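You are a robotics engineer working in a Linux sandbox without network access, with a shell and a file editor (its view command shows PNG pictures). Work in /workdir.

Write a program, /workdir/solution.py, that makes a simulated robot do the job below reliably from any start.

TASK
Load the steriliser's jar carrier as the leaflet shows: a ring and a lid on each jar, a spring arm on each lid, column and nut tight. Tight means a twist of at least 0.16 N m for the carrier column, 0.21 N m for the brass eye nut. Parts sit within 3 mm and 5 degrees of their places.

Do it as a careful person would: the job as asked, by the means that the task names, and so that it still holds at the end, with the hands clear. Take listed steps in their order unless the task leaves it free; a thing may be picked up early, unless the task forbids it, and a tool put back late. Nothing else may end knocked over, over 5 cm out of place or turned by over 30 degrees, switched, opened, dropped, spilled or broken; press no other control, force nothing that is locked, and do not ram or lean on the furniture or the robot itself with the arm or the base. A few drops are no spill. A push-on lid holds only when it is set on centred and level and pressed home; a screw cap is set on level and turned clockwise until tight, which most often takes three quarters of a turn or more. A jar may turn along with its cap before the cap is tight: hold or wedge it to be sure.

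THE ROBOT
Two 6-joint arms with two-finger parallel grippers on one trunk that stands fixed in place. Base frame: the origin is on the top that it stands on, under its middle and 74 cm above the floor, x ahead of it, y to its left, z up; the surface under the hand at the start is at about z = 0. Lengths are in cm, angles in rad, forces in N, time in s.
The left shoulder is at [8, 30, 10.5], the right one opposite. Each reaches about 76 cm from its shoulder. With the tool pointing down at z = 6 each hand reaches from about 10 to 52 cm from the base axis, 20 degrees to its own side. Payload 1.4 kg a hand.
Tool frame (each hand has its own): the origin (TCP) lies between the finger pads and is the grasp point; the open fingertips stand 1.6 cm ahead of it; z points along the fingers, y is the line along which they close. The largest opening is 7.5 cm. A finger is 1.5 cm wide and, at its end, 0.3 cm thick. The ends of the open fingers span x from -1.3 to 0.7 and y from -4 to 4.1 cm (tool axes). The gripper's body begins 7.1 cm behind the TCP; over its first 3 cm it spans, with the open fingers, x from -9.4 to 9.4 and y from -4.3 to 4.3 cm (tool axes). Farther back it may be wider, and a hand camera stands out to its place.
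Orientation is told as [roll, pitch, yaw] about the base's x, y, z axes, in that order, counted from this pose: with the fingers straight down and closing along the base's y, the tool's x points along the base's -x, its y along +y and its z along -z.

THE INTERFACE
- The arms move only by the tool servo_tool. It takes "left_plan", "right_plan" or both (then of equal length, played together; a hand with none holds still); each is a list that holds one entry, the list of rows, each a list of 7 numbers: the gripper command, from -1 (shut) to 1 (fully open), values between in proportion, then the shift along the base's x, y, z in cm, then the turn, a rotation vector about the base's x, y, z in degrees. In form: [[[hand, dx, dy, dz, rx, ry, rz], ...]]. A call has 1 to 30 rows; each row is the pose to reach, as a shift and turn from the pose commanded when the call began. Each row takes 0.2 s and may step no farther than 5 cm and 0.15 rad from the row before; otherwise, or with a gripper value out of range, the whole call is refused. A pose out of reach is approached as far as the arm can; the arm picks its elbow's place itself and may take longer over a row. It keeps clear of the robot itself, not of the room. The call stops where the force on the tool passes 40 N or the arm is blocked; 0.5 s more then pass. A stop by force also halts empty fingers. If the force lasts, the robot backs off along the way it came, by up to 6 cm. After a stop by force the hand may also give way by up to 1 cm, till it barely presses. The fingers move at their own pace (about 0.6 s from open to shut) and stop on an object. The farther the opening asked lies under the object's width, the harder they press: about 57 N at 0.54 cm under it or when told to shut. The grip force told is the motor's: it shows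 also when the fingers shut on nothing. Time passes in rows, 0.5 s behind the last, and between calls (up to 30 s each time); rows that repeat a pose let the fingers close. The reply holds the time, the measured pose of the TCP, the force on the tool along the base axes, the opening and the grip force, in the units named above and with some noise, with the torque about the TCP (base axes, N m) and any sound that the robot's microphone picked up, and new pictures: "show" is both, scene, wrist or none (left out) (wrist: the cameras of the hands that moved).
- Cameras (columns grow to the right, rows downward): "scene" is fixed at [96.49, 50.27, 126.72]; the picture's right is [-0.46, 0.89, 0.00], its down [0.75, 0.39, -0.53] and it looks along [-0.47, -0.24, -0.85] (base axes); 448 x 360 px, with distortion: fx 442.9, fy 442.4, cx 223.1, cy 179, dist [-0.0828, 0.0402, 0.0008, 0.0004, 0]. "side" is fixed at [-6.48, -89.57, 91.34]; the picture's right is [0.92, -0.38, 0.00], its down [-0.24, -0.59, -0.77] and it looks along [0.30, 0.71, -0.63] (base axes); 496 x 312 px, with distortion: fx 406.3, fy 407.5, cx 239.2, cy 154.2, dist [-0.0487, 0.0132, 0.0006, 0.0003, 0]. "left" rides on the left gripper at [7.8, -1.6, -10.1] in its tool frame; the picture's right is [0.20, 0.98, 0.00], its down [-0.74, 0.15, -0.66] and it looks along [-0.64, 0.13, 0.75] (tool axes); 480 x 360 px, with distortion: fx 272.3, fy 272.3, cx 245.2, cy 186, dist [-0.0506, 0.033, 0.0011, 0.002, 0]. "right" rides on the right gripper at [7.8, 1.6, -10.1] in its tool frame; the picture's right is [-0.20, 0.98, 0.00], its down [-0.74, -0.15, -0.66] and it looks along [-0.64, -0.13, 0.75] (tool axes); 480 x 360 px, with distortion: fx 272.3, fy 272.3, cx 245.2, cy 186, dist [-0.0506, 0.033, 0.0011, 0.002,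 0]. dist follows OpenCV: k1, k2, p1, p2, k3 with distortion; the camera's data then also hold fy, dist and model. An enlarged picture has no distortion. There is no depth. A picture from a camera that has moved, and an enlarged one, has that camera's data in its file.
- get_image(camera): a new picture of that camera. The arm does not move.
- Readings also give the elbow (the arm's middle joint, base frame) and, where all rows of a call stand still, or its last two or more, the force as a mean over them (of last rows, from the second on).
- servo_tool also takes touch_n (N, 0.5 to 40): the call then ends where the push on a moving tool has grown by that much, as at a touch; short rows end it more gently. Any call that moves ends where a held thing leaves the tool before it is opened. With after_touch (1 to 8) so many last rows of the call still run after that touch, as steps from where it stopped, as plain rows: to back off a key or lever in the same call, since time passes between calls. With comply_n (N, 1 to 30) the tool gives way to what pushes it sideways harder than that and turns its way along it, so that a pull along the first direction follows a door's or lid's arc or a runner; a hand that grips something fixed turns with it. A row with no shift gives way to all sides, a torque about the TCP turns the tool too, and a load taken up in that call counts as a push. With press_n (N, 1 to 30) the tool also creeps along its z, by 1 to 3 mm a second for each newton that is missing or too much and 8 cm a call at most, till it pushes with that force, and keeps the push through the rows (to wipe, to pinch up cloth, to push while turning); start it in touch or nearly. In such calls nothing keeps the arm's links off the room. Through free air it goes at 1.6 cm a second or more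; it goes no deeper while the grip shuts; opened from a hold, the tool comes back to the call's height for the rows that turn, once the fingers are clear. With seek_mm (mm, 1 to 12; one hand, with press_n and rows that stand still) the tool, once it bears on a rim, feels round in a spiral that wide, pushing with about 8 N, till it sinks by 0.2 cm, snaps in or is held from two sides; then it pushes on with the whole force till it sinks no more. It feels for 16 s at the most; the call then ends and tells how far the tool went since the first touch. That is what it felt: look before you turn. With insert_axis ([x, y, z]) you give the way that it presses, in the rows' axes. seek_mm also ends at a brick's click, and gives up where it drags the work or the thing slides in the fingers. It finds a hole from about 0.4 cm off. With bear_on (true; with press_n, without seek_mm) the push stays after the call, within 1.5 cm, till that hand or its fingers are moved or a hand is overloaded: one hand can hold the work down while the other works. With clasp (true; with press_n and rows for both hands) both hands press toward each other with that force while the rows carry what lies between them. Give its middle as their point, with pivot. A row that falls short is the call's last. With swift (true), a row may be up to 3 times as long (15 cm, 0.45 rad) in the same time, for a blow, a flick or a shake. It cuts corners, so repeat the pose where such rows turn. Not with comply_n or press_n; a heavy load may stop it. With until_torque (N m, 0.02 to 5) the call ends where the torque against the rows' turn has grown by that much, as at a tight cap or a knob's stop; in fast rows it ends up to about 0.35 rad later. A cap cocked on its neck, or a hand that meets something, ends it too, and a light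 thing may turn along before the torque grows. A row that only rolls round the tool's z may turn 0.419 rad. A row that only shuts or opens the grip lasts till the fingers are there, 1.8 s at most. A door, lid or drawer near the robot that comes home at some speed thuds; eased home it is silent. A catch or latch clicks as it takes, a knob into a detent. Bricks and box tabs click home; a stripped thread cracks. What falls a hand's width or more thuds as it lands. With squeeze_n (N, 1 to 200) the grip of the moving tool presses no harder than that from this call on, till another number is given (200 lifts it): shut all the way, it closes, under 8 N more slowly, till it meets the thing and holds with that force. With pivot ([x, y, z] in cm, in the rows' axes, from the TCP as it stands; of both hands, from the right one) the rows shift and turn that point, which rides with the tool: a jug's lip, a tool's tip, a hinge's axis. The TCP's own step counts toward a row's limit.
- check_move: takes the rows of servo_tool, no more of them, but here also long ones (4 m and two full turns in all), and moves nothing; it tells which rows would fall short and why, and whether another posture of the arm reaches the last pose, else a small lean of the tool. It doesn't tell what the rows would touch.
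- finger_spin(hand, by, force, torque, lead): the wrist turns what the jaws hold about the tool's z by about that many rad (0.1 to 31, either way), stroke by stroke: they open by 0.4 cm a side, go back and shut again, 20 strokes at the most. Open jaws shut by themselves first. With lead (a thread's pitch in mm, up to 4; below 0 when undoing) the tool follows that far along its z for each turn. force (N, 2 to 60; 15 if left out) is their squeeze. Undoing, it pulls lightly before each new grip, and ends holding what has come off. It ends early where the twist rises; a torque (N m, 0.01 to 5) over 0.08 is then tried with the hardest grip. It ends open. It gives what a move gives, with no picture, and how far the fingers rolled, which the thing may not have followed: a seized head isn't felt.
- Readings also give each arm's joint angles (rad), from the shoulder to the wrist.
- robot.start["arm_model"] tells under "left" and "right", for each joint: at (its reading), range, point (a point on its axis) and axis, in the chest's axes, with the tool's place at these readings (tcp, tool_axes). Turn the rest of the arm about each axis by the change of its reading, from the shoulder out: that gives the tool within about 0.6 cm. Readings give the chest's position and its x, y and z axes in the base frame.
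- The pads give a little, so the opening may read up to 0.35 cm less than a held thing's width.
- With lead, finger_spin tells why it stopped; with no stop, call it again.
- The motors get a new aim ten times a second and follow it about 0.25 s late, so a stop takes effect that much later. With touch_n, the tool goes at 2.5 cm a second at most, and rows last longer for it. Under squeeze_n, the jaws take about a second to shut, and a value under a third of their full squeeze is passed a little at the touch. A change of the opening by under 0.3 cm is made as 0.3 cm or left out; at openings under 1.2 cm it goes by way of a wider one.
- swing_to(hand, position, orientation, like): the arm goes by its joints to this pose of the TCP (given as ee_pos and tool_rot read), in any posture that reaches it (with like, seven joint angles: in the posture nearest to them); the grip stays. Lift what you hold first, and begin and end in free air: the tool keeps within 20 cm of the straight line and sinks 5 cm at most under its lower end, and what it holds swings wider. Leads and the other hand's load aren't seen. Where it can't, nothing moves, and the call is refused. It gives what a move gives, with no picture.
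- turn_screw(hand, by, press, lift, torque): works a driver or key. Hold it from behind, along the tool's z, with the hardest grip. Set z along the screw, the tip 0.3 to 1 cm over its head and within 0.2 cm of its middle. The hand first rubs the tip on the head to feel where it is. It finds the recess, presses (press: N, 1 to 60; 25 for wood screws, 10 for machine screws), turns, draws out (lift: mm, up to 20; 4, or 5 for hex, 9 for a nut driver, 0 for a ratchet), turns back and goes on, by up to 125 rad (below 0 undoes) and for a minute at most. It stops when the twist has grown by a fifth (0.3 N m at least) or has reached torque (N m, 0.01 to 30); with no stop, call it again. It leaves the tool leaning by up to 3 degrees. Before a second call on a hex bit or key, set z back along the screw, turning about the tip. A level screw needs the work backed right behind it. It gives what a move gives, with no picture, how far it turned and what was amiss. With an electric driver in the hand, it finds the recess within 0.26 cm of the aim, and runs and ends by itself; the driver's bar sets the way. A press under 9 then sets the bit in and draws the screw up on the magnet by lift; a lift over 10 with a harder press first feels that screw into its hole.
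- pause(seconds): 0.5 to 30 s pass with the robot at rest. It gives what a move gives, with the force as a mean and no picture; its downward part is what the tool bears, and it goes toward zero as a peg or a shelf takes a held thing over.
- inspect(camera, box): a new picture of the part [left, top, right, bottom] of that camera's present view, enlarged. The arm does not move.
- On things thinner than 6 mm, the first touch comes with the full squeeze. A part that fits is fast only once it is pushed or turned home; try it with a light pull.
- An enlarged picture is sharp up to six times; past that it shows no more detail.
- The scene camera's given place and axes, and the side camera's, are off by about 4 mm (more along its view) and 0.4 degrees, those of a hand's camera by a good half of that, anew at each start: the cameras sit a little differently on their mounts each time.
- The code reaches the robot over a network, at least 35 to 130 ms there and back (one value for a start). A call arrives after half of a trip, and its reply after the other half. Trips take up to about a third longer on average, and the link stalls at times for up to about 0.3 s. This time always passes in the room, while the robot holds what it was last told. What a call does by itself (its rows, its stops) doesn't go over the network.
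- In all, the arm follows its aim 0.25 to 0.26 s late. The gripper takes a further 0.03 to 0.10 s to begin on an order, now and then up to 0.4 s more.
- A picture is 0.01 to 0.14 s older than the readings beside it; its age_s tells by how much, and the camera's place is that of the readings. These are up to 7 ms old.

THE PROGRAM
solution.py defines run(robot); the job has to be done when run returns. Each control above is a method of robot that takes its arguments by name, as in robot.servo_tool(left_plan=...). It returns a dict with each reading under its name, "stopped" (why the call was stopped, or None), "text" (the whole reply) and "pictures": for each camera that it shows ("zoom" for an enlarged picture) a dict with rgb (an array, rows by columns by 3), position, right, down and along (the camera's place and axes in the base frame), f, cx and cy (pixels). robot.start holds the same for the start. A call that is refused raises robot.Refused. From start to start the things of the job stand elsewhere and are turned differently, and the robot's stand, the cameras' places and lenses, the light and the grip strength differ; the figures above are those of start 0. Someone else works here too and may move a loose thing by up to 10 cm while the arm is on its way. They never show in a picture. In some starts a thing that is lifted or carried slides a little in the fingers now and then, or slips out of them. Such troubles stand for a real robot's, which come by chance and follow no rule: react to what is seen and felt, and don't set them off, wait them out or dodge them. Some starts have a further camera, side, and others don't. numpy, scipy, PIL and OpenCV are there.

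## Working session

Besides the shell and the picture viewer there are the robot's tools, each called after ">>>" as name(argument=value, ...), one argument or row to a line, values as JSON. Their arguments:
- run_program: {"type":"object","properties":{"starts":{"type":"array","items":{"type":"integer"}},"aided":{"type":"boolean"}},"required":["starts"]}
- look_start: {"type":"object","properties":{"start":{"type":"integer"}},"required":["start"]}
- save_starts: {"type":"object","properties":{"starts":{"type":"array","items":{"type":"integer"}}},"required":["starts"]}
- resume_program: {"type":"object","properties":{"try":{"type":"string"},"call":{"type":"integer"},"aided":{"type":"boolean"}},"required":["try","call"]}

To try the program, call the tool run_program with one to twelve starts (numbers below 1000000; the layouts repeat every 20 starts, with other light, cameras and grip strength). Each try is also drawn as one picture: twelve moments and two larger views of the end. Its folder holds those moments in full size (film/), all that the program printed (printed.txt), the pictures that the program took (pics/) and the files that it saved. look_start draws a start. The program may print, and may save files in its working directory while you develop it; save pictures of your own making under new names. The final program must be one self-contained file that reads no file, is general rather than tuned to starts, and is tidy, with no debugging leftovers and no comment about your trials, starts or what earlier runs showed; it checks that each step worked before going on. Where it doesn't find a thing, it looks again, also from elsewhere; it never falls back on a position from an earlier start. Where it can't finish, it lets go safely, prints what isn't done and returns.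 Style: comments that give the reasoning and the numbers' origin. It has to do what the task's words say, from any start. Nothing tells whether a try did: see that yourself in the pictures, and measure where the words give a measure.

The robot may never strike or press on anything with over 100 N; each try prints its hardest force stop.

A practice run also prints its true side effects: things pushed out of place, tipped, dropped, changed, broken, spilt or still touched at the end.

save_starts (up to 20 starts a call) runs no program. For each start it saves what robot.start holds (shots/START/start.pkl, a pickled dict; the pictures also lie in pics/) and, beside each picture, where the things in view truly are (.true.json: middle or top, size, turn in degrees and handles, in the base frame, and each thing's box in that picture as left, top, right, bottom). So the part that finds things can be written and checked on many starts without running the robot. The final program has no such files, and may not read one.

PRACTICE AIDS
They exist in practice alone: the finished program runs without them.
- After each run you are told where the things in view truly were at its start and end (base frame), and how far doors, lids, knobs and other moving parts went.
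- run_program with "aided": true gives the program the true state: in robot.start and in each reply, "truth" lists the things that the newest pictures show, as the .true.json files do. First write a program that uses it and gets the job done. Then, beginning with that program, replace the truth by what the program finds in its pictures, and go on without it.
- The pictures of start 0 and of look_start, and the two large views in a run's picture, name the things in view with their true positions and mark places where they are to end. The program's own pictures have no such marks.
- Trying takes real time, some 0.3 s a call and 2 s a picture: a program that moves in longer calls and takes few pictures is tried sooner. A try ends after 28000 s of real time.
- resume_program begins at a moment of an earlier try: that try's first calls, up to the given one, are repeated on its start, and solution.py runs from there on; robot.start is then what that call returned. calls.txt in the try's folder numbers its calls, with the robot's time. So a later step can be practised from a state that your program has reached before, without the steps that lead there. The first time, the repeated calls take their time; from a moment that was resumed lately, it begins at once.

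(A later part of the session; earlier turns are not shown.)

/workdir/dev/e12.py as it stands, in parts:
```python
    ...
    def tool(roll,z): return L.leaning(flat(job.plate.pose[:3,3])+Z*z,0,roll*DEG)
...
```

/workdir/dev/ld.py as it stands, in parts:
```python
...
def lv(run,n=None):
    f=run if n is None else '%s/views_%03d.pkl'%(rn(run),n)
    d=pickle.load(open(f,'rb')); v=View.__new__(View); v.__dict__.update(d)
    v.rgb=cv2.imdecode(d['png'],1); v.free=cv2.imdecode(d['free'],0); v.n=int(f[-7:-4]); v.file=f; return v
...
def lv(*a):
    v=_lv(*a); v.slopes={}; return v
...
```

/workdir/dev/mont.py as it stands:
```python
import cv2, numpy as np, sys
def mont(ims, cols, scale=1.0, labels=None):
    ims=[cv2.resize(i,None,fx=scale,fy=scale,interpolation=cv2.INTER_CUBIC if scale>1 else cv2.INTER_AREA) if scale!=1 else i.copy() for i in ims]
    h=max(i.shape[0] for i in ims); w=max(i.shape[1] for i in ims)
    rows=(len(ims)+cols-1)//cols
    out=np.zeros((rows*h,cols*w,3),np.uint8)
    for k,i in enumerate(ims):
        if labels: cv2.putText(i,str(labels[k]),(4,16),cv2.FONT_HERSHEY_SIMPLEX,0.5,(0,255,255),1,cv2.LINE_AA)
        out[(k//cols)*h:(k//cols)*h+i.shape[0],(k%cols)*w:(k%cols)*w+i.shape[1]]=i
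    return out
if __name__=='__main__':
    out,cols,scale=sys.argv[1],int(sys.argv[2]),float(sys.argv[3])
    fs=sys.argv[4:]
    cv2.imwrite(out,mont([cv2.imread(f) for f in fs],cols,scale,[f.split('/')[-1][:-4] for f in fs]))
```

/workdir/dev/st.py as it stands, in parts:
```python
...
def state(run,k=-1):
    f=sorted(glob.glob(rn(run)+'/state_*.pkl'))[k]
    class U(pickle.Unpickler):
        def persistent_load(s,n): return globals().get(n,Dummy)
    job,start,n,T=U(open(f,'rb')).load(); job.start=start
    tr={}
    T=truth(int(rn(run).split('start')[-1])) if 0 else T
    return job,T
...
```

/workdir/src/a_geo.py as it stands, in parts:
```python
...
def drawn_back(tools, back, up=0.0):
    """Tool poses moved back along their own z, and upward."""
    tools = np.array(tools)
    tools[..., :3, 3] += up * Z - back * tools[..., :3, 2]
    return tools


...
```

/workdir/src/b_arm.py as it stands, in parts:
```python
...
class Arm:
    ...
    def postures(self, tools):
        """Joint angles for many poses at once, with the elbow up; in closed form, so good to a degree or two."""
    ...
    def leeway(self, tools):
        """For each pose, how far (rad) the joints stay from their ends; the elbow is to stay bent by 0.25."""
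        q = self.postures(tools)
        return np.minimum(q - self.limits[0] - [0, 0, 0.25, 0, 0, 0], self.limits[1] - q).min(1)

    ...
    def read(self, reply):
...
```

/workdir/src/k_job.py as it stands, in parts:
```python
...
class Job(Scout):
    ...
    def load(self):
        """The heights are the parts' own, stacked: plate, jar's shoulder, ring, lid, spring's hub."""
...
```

```bash
cd /workdir; for r in runs/03[3-5]_*; do echo == $r; awk '/ take .* ring/{t=$0} /see ring True/{s=$0} /shut w/{ if(t!=""){ match(t,/take [a-z]+/); a=substr(t,RSTART+5,RLENGTH-5); match(t,/\[[^]]*\] lean [0-9]+/); b=substr(t,RSTART,RLENGTH); match(s,/err \[[^]]*\]/); e=substr(s,RSTART,RLENGTH); match($0,/shut w [0-9.]+/); w=substr($0,RSTART,RLENGTH); match($0,/miss \[[^]]*\] F \[[^]]*\]/); print a,b,e,w,substr($0,RSTART,RLENGTH); t=""}}' $r/log.txt | sed 's/  */ /g; s/\[ /[/g; s/ \]/]/g'; done
```

```text
== runs/033_start28
== runs/034_start32
== runs/034_start33
== runs/034_start34
== runs/034_start35
== runs/034_start36
== runs/034_start37
== runs/035_start38
left [25.17 4.18 1.47] lean 0 shut w 0.7 miss [0. -0.04 0.16] F [-1.6 0.8 0.1]
left [34.18 4.12 1.42] lean 0 shut w 0.64 miss [0.04 0.03 0.13] F [-1.6 2.4 -0.1]
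left [25.13 -5.43 1.58] lean 0 shut w 0.7 miss [0.01 0.01 0.15] F [1.4 -0.4 0.1]
left [25.19 -15.05 1.67] lean 10 shut w 0.49 miss [0.03 -0.12 0.21] F [-1.5 5.1 -1.1]
== runs/035_start39
left [23.24 3.54 1.85] lean 0 shut w 0.71 miss [0.01 -0.05 0.23] F [-1.3 1.8 0.3]
left [32.14 2.92 1.9] lean 0 shut w 0.57 miss [0.1 -0.08 0.27] F [-0.6 0.3 1.1]
left [22.51 -5.89 1.83] lean 0 shut w 0.6 miss [0.02 -0.06 0.23] F [-0.6 3.1 -0.5]
left [21.96 -15.35 1.98] lean 20 shut w 0.51 miss [0.33 -0.11 0.26] F [-0.9 2.3 -0.4]
== runs/035_start40
left [27.15 -6.37 1.75] lean 0 shut w 0.63 miss [0.26 0.08 0.13] F [-1.5 1. -0.4]
left [36.04 -6.56 1.89] lean 10 shut w 0.55 miss [-0.24 0.17 -0.07] F [-2.6 3.5 -0.7]
left [27.14 -15.88 1.73] lean 20 shut w 0.0 miss [0.09 -0.14 0.87] F [-0.2 -0.2 0.6]
left [27.22 -15.81 1.57] lean 20 shut w 0.48 miss [0.05 -0.05 0.14] F [-2. 4.1 -1.7]
left [37.08 10.18 0.62] lean 0 shut w 0.59 miss [0.01 0.16 0.14] F [-3.1 0.4 1.8]
left [27.14 -25.41 1.63] lean 30 shut w 0.0 miss [0.08 -0.08 0.36] F [-1.1 0.8 1.4]
left [27.37 -25.14 1.72] lean 40 shut w 0.48 miss [0.02 -0.14 0.26] F [-0.5 0.6 0.5]
== runs/035_start42
== runs/035_start43
left [20.9 -1.63 1.8] lean 0 shut w 0.56 miss [0. 0.01 0.18] F [-0.7 1.5 0.1]
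left [29.88 -1.88 1.75] lean 0 shut w 0.56 miss [0.11 -0.11 0.14] F [0.2 -0.7 1.1]
left [20.55 -11.05 1.83] lean 0 shut w 0.72 miss [0.15 -0.03 0.18] F [-1.2 0.8 0.8]
left [20.24 -20.64 1.77] lean 20 shut w 0.48 miss [0.25 -0.34 0.26] F [-1.2 5.2 -0.7]
== runs/035_start44
left [21.28 8.92 1.58] lean 0 shut w 0.62 miss [0.08 0. 0.08] F [0. -1.3 2.]
left [30.37 10.1 1.19] lean 0 shut w 0.6 miss [0.12 0.02 0.08] F [-1.7 0.5 -0.3]
left [21.92 -0.5 1.67] lean 0 shut w 0.62 miss [0.02 -0.03 0.08] F [-1. 1.7 -0.4]
left [22.77 -9.99 1.77] lean 10 shut w 0.48 miss [0.16 -0.22 0.16] F [-2.2 5.8 -1.9]
left [31.77 43.3 0.8] lean 0 shut w 0.66 miss [-0.01 -0.04 -0.16] F [-1.8 -0.3 -1.]
```

```bash
cd /workdir; sed -n '/FILL 8/,$p' runs/035_start40/log.txt | head -36 | sed 's/  */ /g; s/\[ /[/g; s/ \]/]/g' | cut -c1-150; cat dev/vw.py; python3 - <<'E'
import json,glob
for f in sorted(glob.glob('shots/0/*.true.json'))[:1]+sorted(glob.glob('shots/0/pics/*scene*.true.json'))[:1]:
    d=json.load(open(f)); print(f)
    for t in (d if isinstance(d,list) else d.get('things',d)): print(t)
E
```

```text
#464 v123 FILL 8 ring t=884.5
#464 v123 take left ring [27.14 -15.88 1.73] lean 20 tool z [0.01 -0.33 -0.94]
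#467 v124 see ring True 0.86 moved [0.06 0.11 0.13] 1.3deg tilt 0.5 err [0.01 0.01 0.07] true tilt 0
#469 v124 edge [1.8 -2.5 1.3] z 5.32 [0.2 -0.4 0.7]
#470 v124 edge [-0.7 1.7 -4.5] z 4.73 [0.5 -1.5 0.8]
#471 v124 edge [-0.6 1.7 -4.2] z 4.76 [1.3 -3.1 0.5]
#472 v124 edge [-0.3 1.4 -3.9] z 4.79 [0.8 -3.2 0.1]
#473 v125 see ring True 0.84 moved [0.04 -0.04 0.05] 0.1deg tilt 0.6 err [0.04 -0.03 0.12] true tilt 0
#475 v125 edge [2. -1.9 9.1] z 4.27 [-3.1 6.6 -2.]
#476 v125 edge [1.1 -1.6 8.9] z 4.25 [-1.1 0.5 0.4]
#477 v125 edge [0.8 -1.5 8.8] z 4.24 [-0.2 -0.2 0.6]
#478 v125 shut w 0.0 gf 42.1 miss [0.09 -0.14 0.87] F [-0.2 -0.2 0.6] [0.8 0.1 0.3] dt 2.2
#481 v125 !! take Lost the ring is not where it was
#481 v125 SEARCH ring [27.24 -15.81 1.92]
#498 v131 confirm ring True 0.88 [27.22 -15.81 1.57] moved 0.1 tilt 1.0 err [0.02 -0.02 -0.23] true tilt 0
#498 v131 take left ring [27.22 -15.81 1.57] lean 20 tool z [0.08 -0.32 -0.95]
#504 v132 see ring True 0.86 moved [0.03 -0. 0.32] 1.6deg tilt 0.6 err [0.05 -0.03 0.09] true tilt 0
#506 v132 edge [-0. -0.1 -1.6] z 5.05 [0.1 0.4 0.4]
#507 v133 see ring True 0.86 moved [-0.01 -0. 0.02] 0.0deg tilt 0.6 err [0.04 -0.03 0.11] true tilt 0
#509 v133 edge [0.9 -0.4 1.5] z 3.50 [0.7 -2.7 0.7]
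#510 v133 edge [0.2 -0.6 1.3] z 3.48 [-0.6 -0.6 0.7]
#511 v133 edge [0.4 -0.5 1.2] z 3.47 [-2. 4.1 -1.7]
#512 v133 shut w 0.48 gf 13.5 miss [0.05 -0.05 0.14] F [-2. 4.1 -1.7] [-0.2 0.1 -0.3] dt 2.5
#513 v133 !! line Lost the ring is not where it was
#513 v133 SEARCH ring [27.55 -15.86 3.99]
#531 v139 confirm ring False 0.04 [37.21 12.01 1.95] moved 0.3 tilt 13.1 err [3.31 -4.22 -5.05] true tilt 0
#531 v139 SURVEY
#579 v160 confirm ring True 0.57 [37.08 10.18 0.62] moved 0.5 tilt 2.7 err [0.16 0.04 -0.38] true tilt 180
#579 v160 take left ring [37.08 10.18 0.62] lean 0 tool z [0.05 -0.01 -1.]
#582 v161 see ring True 0.79 moved [-0.12 -0.08 0.24] 2.4deg tilt 1.0 err [0.04 -0.04 -0.14] true tilt 180
#584 v162 see ring True 0.77 moved [-0.04 -0.07 -0.01] 0.3deg tilt 1.0 err [0. -0.11 -0.15] true tilt 180
#586 v162 edge [-0.4 1.7 1.6] z 2.31 [-3. 1. 1.1]
#587 v162 edge [-0.2 1.5 1.5] z 2.31 [-1.6 0.5 0.2]
#588 v162 edge [-0.2 1.4 1.5] z 2.30 [-3.1 0.4 1.8]
#589 v162 shut w 0.59 gf 13.2 miss [0.01 0.16 0.14] F [-3.1 0.4 1.8] [-1.3 1.2 0.8] dt 2.2
#591 v163 see ring held True 0.83 moved [0.05 0.14 -0.] 0.7deg tilt 1.6 err [0.07 -0.01 -0.06] true tilt 179
exec(open('/workdir/dev/ld.py').read())
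# vw.py cols scale run:n,n,n ...
ims=[];L=[]
for a in sys.argv[3:]:
    run,ns=a.split(':')
    for n in ns.split(','): ims.append(bgr(lv(run,int(n)))); L.append(run[-2:]+':'+n)
cv2.imwrite('/workdir/v/a.png',mont(ims,int(sys.argv[1]),float(sys.argv[2]),L))
shots/0/pics/000_scene.true.json
{'name': 'round carrier base', 'centre': [27.9, 13.1, 1.0], 'size': [20.0, 20.0, 2.0], 'yaw': 77.0, 'tilt': 0, 'foot_top_z': [0.0, 2.0], 'box': [192, 155, 242, 208]}
{'name': 'small cherry jar', 'centre': [20.1, 56.4, 3.9], 'size': [5.4, 5.4, 7.0], 'yaw': -41.0, 'tilt': 11, 'foot_top_z': [-0.2, 8.1], 'box': [344, 200, 366, 225]}
{'name': 'rubber jar ring', 'centre': [26.7, -6.1, 1.8], 'size': [5.6, 5.6, 0.3], 'yaw': -90.0, 'tilt': 0, 'foot_top_z': [1.6, 1.9], 'box': [166, 148, 182, 161]}
{'name': 'glass jar lid', 'centre': [35.7, -15.6, 1.5], 'size': [5.4, 5.4, 1.3], 'yaw': -90.0, 'tilt': 0, 'foot_top_z': [0.8, 2.1], 'box': [128, 156, 145, 171]}
{'name': 'small cherry jar', 'centre': [17.1, 42.7, 3.5], 'size': [5.4, 5.4, 7.0], 'yaw': 117.0, 'tilt': 0, 'foot_top_z': [0.0, 7.0], 'box': [308, 176, 327, 200]}
{'name': 'rubber jar ring', 'centre': [26.7, -15.6, 1.8], 'size': [5.6, 5.6, 0.3], 'yaw': -90.0, 'tilt': 0, 'foot_top_z': [1.6, 1.9], 'box': [143, 138, 159, 151]}
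{'name': 'glass jar lid', 'centre': [50.5, -25.0, 1.2], 'size': [5.4, 5.4, 1.3], 'yaw': -89.0, 'tilt': 12, 'foot_top_z': [0.0, 2.4], 'box': [81, 177, 98, 194]}
{'name': 'small cherry jar', 'centre': [35.8, 55.5, 4.3], 'size': [5.4, 5.4, 7.0], 'yaw': -90.0, 'tilt': 0, 'foot_top_z': [0.8, 7.8], 'box': [323, 240, 346, 263]}
{'name': 'rubber jar ring', 'centre': [26.6, -25.1, 1.8], 'size': [5.6, 5.6, 0.3], 'yaw': -90.0, 'tilt': 0, 'foot_top_z': [1.6, 1.9], 'box': [121, 128, 137, 141]}
{'name': 'glass jar lid', 'centre': [46.4, -1.7, 1.5], 'size': [5.4, 5.4, 1.3], 'yaw': 88.0, 'tilt': 0, 'foot_top_z': [0.8, 2.1], 'box': [146, 197, 163, 213]}
{'name': 'small cherry jar', 'centre': [48.8, 56.9, 4.3], 'size': [5.4, 5.4, 7.0], 'yaw': -153.0, 'tilt': 0, 'foot_top_z': [0.8, 7.8], 'box': [312, 279, 335, 304]}
{'name': 'rubber jar ring', 'centre': [35.7, -6.1, 1.8], 'size': [5.6, 5.6, 0.3], 'yaw': -90.0, 'tilt': 0, 'foot_top_z': [1.6, 1.9], 'box': [152, 167, 168, 182]}
{'name': 'glass jar lid', 'centre': [49.6, -11.2, 1.4], 'size': [5.4, 5.4, 1.3], 'yaw': -107.0, 'tilt': 16, 'foot_top_z': [-0.2, 2.9], 'box': [116, 192, 133, 209]}
{'name': 'four-armed lid spring', 'centre': [40.3, 40.0, 2.5], 'size': [14.9, 14.9, 1.4], 'yaw': -45.0, 'tilt': 0, 'foot_top_z': [1.8, 3.2], 'box': [257, 223, 303, 267]}
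{'name': 'carrier column', 'centre': [17.7, 32.4, 1.4], 'size': [2.9, 2.9, 10.6], 'yaw': 100.0, 'tilt': 90, 'foot_top_z': [0.0, 2.9], 'box': [271, 175, 304, 187]}
{'name': 'brass eye nut', 'centre': [36.6, -21.4, 2.2], 'size': [2.9, 2.8, 4.4], 'yaw': 161.0, 'tilt': 90, 'foot_top_z': [0.8, 3.6], 'box': [115, 151, 127, 163]}
```

```bash
cd /workdir; python3 dev/vw.py 3 0.9 035_start40:108,109,125,133,170,178
```

```text
(no output)
```

View /workdir/v/a.png

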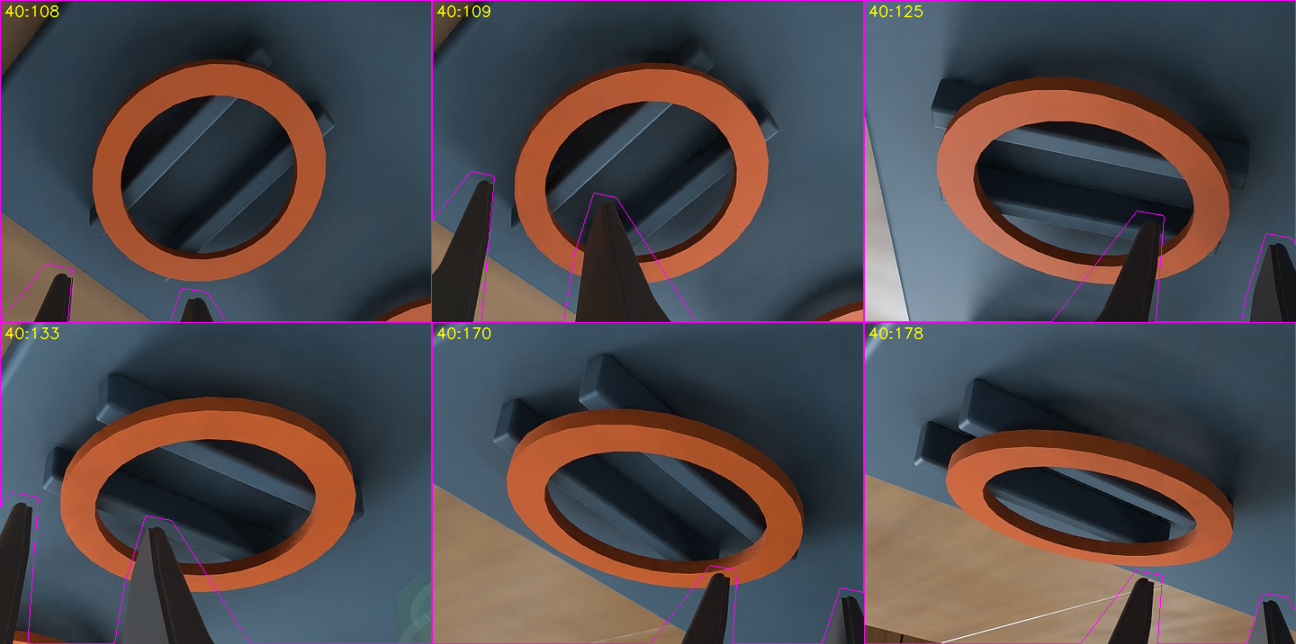

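```bash
cd /workdir; cat dev/ld.py | head -40; cat dev/st.py; grep -n "^47[0-9]\|^ *47[0-9]" runs/035_start40/calls.txt | cut -c1-250; ls runs/035_start40 | grep -v views
```

```text
import glob,pickle,os,sys
sys.path.insert(0,'/workdir/dev')
for _f in sorted(glob.glob('/workdir/src/*.py')): exec(compile(open(_f).read(),_f,'exec'))
np.set_printoptions(precision=2, suppress=True, linewidth=220)
from mont import mont
def lv(run,n=None):
    f=run if n is None else '%s/views_%03d.pkl'%(rn(run),n)
    d=pickle.load(open(f,'rb')); v=View.__new__(View); v.__dict__.update(d)
    v.rgb=cv2.imdecode(d['png'],1); v.free=cv2.imdecode(d['free'],0); v.n=int(f[-7:-4]); v.file=f; return v
def rn(run):
    return run if '/' in run else sorted(glob.glob('/workdir/runs/%s*'%run))[-1]
def lvs(run): return [lv(f) for f in sorted(glob.glob(rn(run)+'/views_*.pkl'))]
class Fake:
    def __init__(s,i): s.start=pickle.load(open('/workdir/shots/%d/start.pkl'%(i%20),'rb'))
def bgr(v,mask=True):
    im=v.rgb[:,:,::-1].copy()
    if mask: cv2.drawContours(im,cv2.findContours(v.free,cv2.RETR_LIST,cv2.CHAIN_APPROX_NONE)[0],-1,(255,0,255),1)
    return im
def things(name,tr): return [t for t in tr if name in t['name']]
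_lv=lv
def lv(*a):
    v=_lv(*a); v.slopes={}; return v
KNAMES={'base':Plate,'cherry':Jar,'jar ring':Ring,'jar lid':Lid,'spring':Spring,'column':Column,'nut':Nut}
def kind_of(name): return [k for n,k in KNAMES.items() if n in name][0]
def draw(v,kind,pose,S=2,enh=False,crop=True,col=(0,255,255)):
    im=bgr(v,0)
    if enh:
        f=im.astype(np.float32); b=cv2.GaussianBlur(f,(0,0),15); im=np.clip(128+(cv2.GaussianBlur(f,(0,0),.7)-b)*3+(b-128)*.6,0,255).astype(np.uint8)
    u=v.pixels(place(pose,kind(pose).hull)); c=(u.min(0)+u.max(0))/2; w=(u.max(0)-u.min(0)).max()*1.15
    N=int(240*S); s=N/w; M=np.array([[s,0,N/2-s*c[0]],[0,s,N/2-s*c[1]]])
    im=cv2.warpAffine(im,M,(N,N),flags=cv2.INTER_CUBIC)
    sh=np.r_[kind.outline,kind.details]
    for p in showing(sh,pose,v)[2]: cv2.circle(im,tuple((16*(M@np.r_[p,1])).round().astype(int)),int(10*S),col,-1,cv2.LINE_AA,4)
    return im
def groups(run):
    W=pickle.load(open(rn(run)+'/W.pkl','rb')); vs=[v for v in lvs(run) if v.tag not in('cal','survey')]; out=[]
    for t in W['T']:
        c=place(W['W'],np.array(t['centre'])); g=[v for v in vs if v.tag==t['name']]
        g=[v for v in g if min((x for x in W['T'] if x['name']==t['name']),key=lambda x:norm(v.pixels(place(W['W'],np.array(x['centre'])))-v.size/2)) is t]
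        if g: out.append((kind_of(t['name']),t,c,g))
class Dummy: pass
def state(run,k=-1):
    f=sorted(glob.glob(rn(run)+'/state_*.pkl'))[k]
    class U(pickle.Unpickler):
        def persistent_load(s,n): return globals().get(n,Dummy)
    job,start,n,T=U(open(f,'rb')).load(); job.start=start
    tr={}
    T=truth(int(rn(run).split('start')[-1])) if 0 else T
    return job,T
def true_frame(job,T):
    b=things('base',T)[0]; P=frame([*b['centre'][:2],0],rot(Z*b['yaw']*DEG))
    return same_way(job.plate.pose,P)@inverse(P)
470:470 896.5 s servo_tool
471:471 897.9 s servo_tool
472:472 899.3 s servo_tool
473:473 899.3 s inspect
474:474 901.2 s servo_tool
475:475 902.8 s servo_tool
476:476 904.4 s servo_tool
477:477 905.7 s servo_tool
478:478 907.9 s servo_tool
479:479 909.2 s servo_tool
calls.txt
end.png
film
film.png
log.txt
pics
printed.txt
solution.py
state_0127.pkl
state_0293.pkl
state_0320.pkl
state_0347.pkl
state_0378.pkl
state_0407.pkl
state_0436.pkl
state_0464.pkl
state_0607.pkl
```

```bash
cd /workdir; cat > dev/q1.py <<'E'
exec(open('/workdir/dev/ld.py').read())
job,T=state('035_start40',-2)
a=job.left
print(a.limits, a.errors)
for n in (124,125,132,133,169,170,177,178):
    v=lv('035_start40',n); print(n,v.q,v.tool[:3,3],v.tool[:3,2], a.leeway(drawn_back(v.tool,-2)[None]), a.postures(drawn_back(v.tool,-2)[None]))
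for p in job.room.parts: print(p.name,p.middle)
E
python3 dev/q1.py
```

```text
Traceback (most recent call last):
  File "/workdir/dev/q1.py", line 2, in <module>
    job,T=state('035_start40',-2)
          ^^^^^
NameError: name 'state' is not defined. Did you mean: 'Plate'?
```

```bash
cd /workdir; sed -i "1a exec(open('/workdir/dev/st.py').read())" dev/q1.py; python3 dev/q1.py
```

```text
[[-2.58 -1.54  0.03 -1.54  0.03 -2.06]
 [ 3.02  2.06  3.05  1.54  3.11  2.06]] [ 0.    0.   -0.01 -0.02  0.    0.01 -0.    0.    0.    0.    0.   -0.01  0.03  0.01 -0.01 -0.02 -0.   -0.15]
124 [ 1.06  0.82  0.79  1.25  1.39 -0.5 ] [ 29.47 -13.65   9.34] [-0.   -0.34 -0.94] [0.36] [[ 1.07  0.83  0.85  1.18  1.4  -0.49]]
125 [ 1.06  0.83  0.95  1.07  1.39 -0.46] [ 29.59 -14.56   4.79] [-0.   -0.35 -0.94] [0.52] [[ 1.07  0.87  0.97  1.02  1.4  -0.45]]
132 [ 1.17  0.7   1.03  1.12  1.51 -0.13] [ 23.98 -14.     8.63] [ 0.08 -0.31 -0.95] [0.48] [[ 1.18  0.72  1.06  1.05  1.52 -0.13]]
133 [ 1.17  0.73  1.12  0.96  1.52 -0.11] [ 24.62 -15.38   5.05] [ 0.09 -0.34 -0.94] [0.63] [[ 1.18  0.77  1.13  0.91  1.53 -0.11]]
169 [1.23 0.82 0.87 0.95 1.79 0.39] [ 26.   -21.05   8.72] [ 0.37 -0.38 -0.84] [0.57] [[1.23 0.87 0.85 0.92 1.79 0.38]]
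170 [1.21 0.99 0.69 0.99 1.78 0.37] [ 27.8  -22.53   5.21] [ 0.36 -0.36 -0.86] [0.36] [[1.21 1.05 0.64 0.97 1.78 0.36]]
177 [1.19 0.61 1.33 0.53 1.66 0.1 ] [ 26.98 -19.84   7.75] [ 0.32 -0.55 -0.77] [1.01] [[1.19 0.67 1.29 0.51 1.67 0.1 ]]
178 [1.18 0.73 1.24 0.48 1.65 0.1 ] [ 28.3  -22.21   5.1 ] [ 0.33 -0.57 -0.76] [0.9] [[1.18 0.8  1.19 0.47 1.66 0.1 ]]
carrier base [28.5 13.   1. ]
jar [25.08 18.46  4.29]
jar [33.95 16.41  4.3 ]
jar [23.05  9.59  4.31]
jar [31.92  7.55  4.31]
spring [40.83 39.98  2.41]
column [28.5  13.01  6.1 ]
lid [46.99 -1.83  1.06]
ring [33.91 16.42  6.94]
ring [31.85  7.55  6.95]
lid [ 50.21 -11.52   1.1 ]
lid [ 36.16 -15.89   1.46]
ring [ 27.14 -15.88   1.73]
eye nut [ 37.14 -21.62   2.17]
ring [ 27.14 -25.41   1.63]
lid [ 51.2  -25.36   0.86]
 [40.83 39.98  0.5 ]
 [27.15 -6.37  0.65]
 [36.04 -6.56  0.72]
 [ 27.14 -15.88   0.64]
 [ 27.14 -25.41   0.59]
```

```bash
cd /workdir; for s in 38 39 44; do echo == $s; grep -n "!!\|FILL\|NUDGE\|stopped\|text" runs/035_start$s/log.txt | sed 's/  */ /g' | cut -c1-170 | sed -n '1,80p' | grep -v "FILL [2-5] "; done
```

```text
== 38
19:#126 v57 FILL 1 column t=244.8
87:#305 v81 [servo_tool stopped: stopped in row 10 (left hand): the torque grew by the amount asked; the commanded pose is now the measured one]
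89:#308 v82 [servo_tool stopped: stopped in row 6 (left hand): the torque grew by the amount asked; the commanded pose is now the measured one]
103:#325 v86 [servo_tool stopped: stopped in row 6 (left hand): the held thing left the tool; the commanded pose is now the measured one]
104:#325 v86 !! line_up Lost the jar is not where it was
204:#463 v122 FILL 6 ring t=878.0
226:#490 v130 FILL 7 ring t=925.1
249:#518 v138 FILL 8 ring t=967.5
274:#547 v146 FILL 9 ring t=1009.4
300:#578 v154 FILL 10 lid t=1056.3
324:#608 v162 FILL 11 lid t=1105.2
349:#639 v170 FILL 12 lid t=1157.3
373:#669 v178 FILL 13 lid t=1208.4
397:#699 v186 FILL 14 spring t=1257.4
418:#727 v194 FILL 15 eye nut t=1307.6
431:#742 v197 [servo_tool stopped: stopped in row 22 (left hand): the held thing left the tool; the commanded pose is now the measured one]
432:#742 v197 [call 742 text: left joints allow a turn about the tool's z of: [1.571, -2.618] heard: thud stopped in row 22 (left hand): the held thing left the tool; the
433:#742 v197 !! set_down Lost the eye nut is not where it was
593:#1165 v290 [servo_tool stopped: stopped in row 7 (left hand): the torque grew by the amount asked; the commanded pose is now the measured one]
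622:#1233 v309 [servo_tool stopped: stopped in row 15 (left hand): the torque grew by the amount asked; the commanded pose is now the measured one]
644:#1284 v323 [servo_tool stopped: stopped in row 5 (left hand): the torque grew by the amount asked; the commanded pose is now the measured one]
678:#1370 v346 [servo_tool stopped: stopped in row 7 (left hand): the torque grew by the amount asked; the commanded pose is now the measured one]
680:#1373 v347 [servo_tool stopped: stopped in row 4 (left hand): the torque grew by the amount asked; the commanded pose is now the measured one]
== 39
19:#126 v57 FILL 1 column t=232.8
98:#323 v84 [servo_tool stopped: stopped in row 8 (left hand): the torque grew by the amount asked; the commanded pose is now the measured one]
100:#326 v85 [servo_tool stopped: stopped in row 6 (left hand): the torque grew by the amount asked; the commanded pose is now the measured one]
190:#439 v114 FILL 6 ring t=836.1
214:#467 v122 FILL 7 ring t=879.5
238:#496 v130 FILL 8 ring t=923.9
262:#525 v138 FILL 9 ring t=968.7
282:#551 v144 !! edge_to Lost the ring is not where it was
288:#567 v152 FILL 10 lid t=1040.0
311:#596 v160 FILL 11 lid t=1082.8
334:#624 v168 FILL 12 lid t=1123.2
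355:#651 v176 FILL 13 lid t=1163.5
380:#682 v184 FILL 14 spring t=1212.2
394:#700 v189 !! observe_seat Lost the carrier base is not where it was
398:#706 v192 !! observe_seat Lost the carrier base is not where it was
402:#712 v195 !! observe_seat Lost the carrier base is not where it was
406:#718 v198 !! observe_seat Lost the carrier base is not where it was
421:#736 v204 FILL 15 eye nut t=1291.4
538:#1035 v259 [servo_tool stopped: stopped in row 9 (left hand): the torque grew by the amount asked; the commanded pose is now the measured one]
540:#1038 v260 [servo_tool stopped: stopped in row 13 (left hand): the torque grew by the amount asked; the commanded pose is now the measured one]
== 44
19:#127 v57 FILL 1 column t=257.6
105:#340 v88 [servo_tool stopped: stopped in row 12 (left hand): the torque grew by the amount asked; the commanded pose is now the measured one]
107:#343 v89 [servo_tool stopped: stopped in row 4 (left hand): the torque grew by the amount asked; the commanded pose is now the measured one]
201:#462 v118 FILL 6 ring t=905.9
224:#491 v126 FILL 7 ring t=952.3
249:#520 v134 FILL 8 ring t=994.6
272:#548 v142 FILL 9 ring t=1037.3
281:#561 v144 !! line Lost the ring is not where it was
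285:#581 v150 [call 581 text: left joints allow a turn about the tool's z of: [3.84, -0.349] heard: thud]
311:#656 v179 FILL 10 lid t=1240.6
332:#682 v187 FILL 11 lid t=1278.9
356:#711 v195 FILL 12 lid t=1322.4
359:#714 v196 !! take Lost the lid is not where it was
383:#760 v210 FILL 13 lid t=1419.0
407:#789 v218 FILL 14 spring t=1464.1
418:#804 v223 !! observe_seat Lost the carrier base is not where it was
422:#810 v226 !! observe_seat Lost the carrier base is not where it was
434:#826 v232 !! observe_seat Lost the carrier base is not where it was
438:#832 v235 !! observe_seat Lost the carrier base is not where it was
453:#850 v241 FILL 15 eye nut t=1548.8
604:#1236 v320 [servo_tool stopped: stopped in row 8 (left hand): the torque grew by the amount asked; the commanded pose is now the measured one]
617:#1267 v329 [servo_tool stopped: stopped in row 10 (left hand): the torque grew by the amount asked; the commanded pose is now the measured one]
619:#1270 v330 [servo_tool stopped: stopped in row 9 (left hand): the torque grew by the amount asked; the commanded pose is now the measured one]
```

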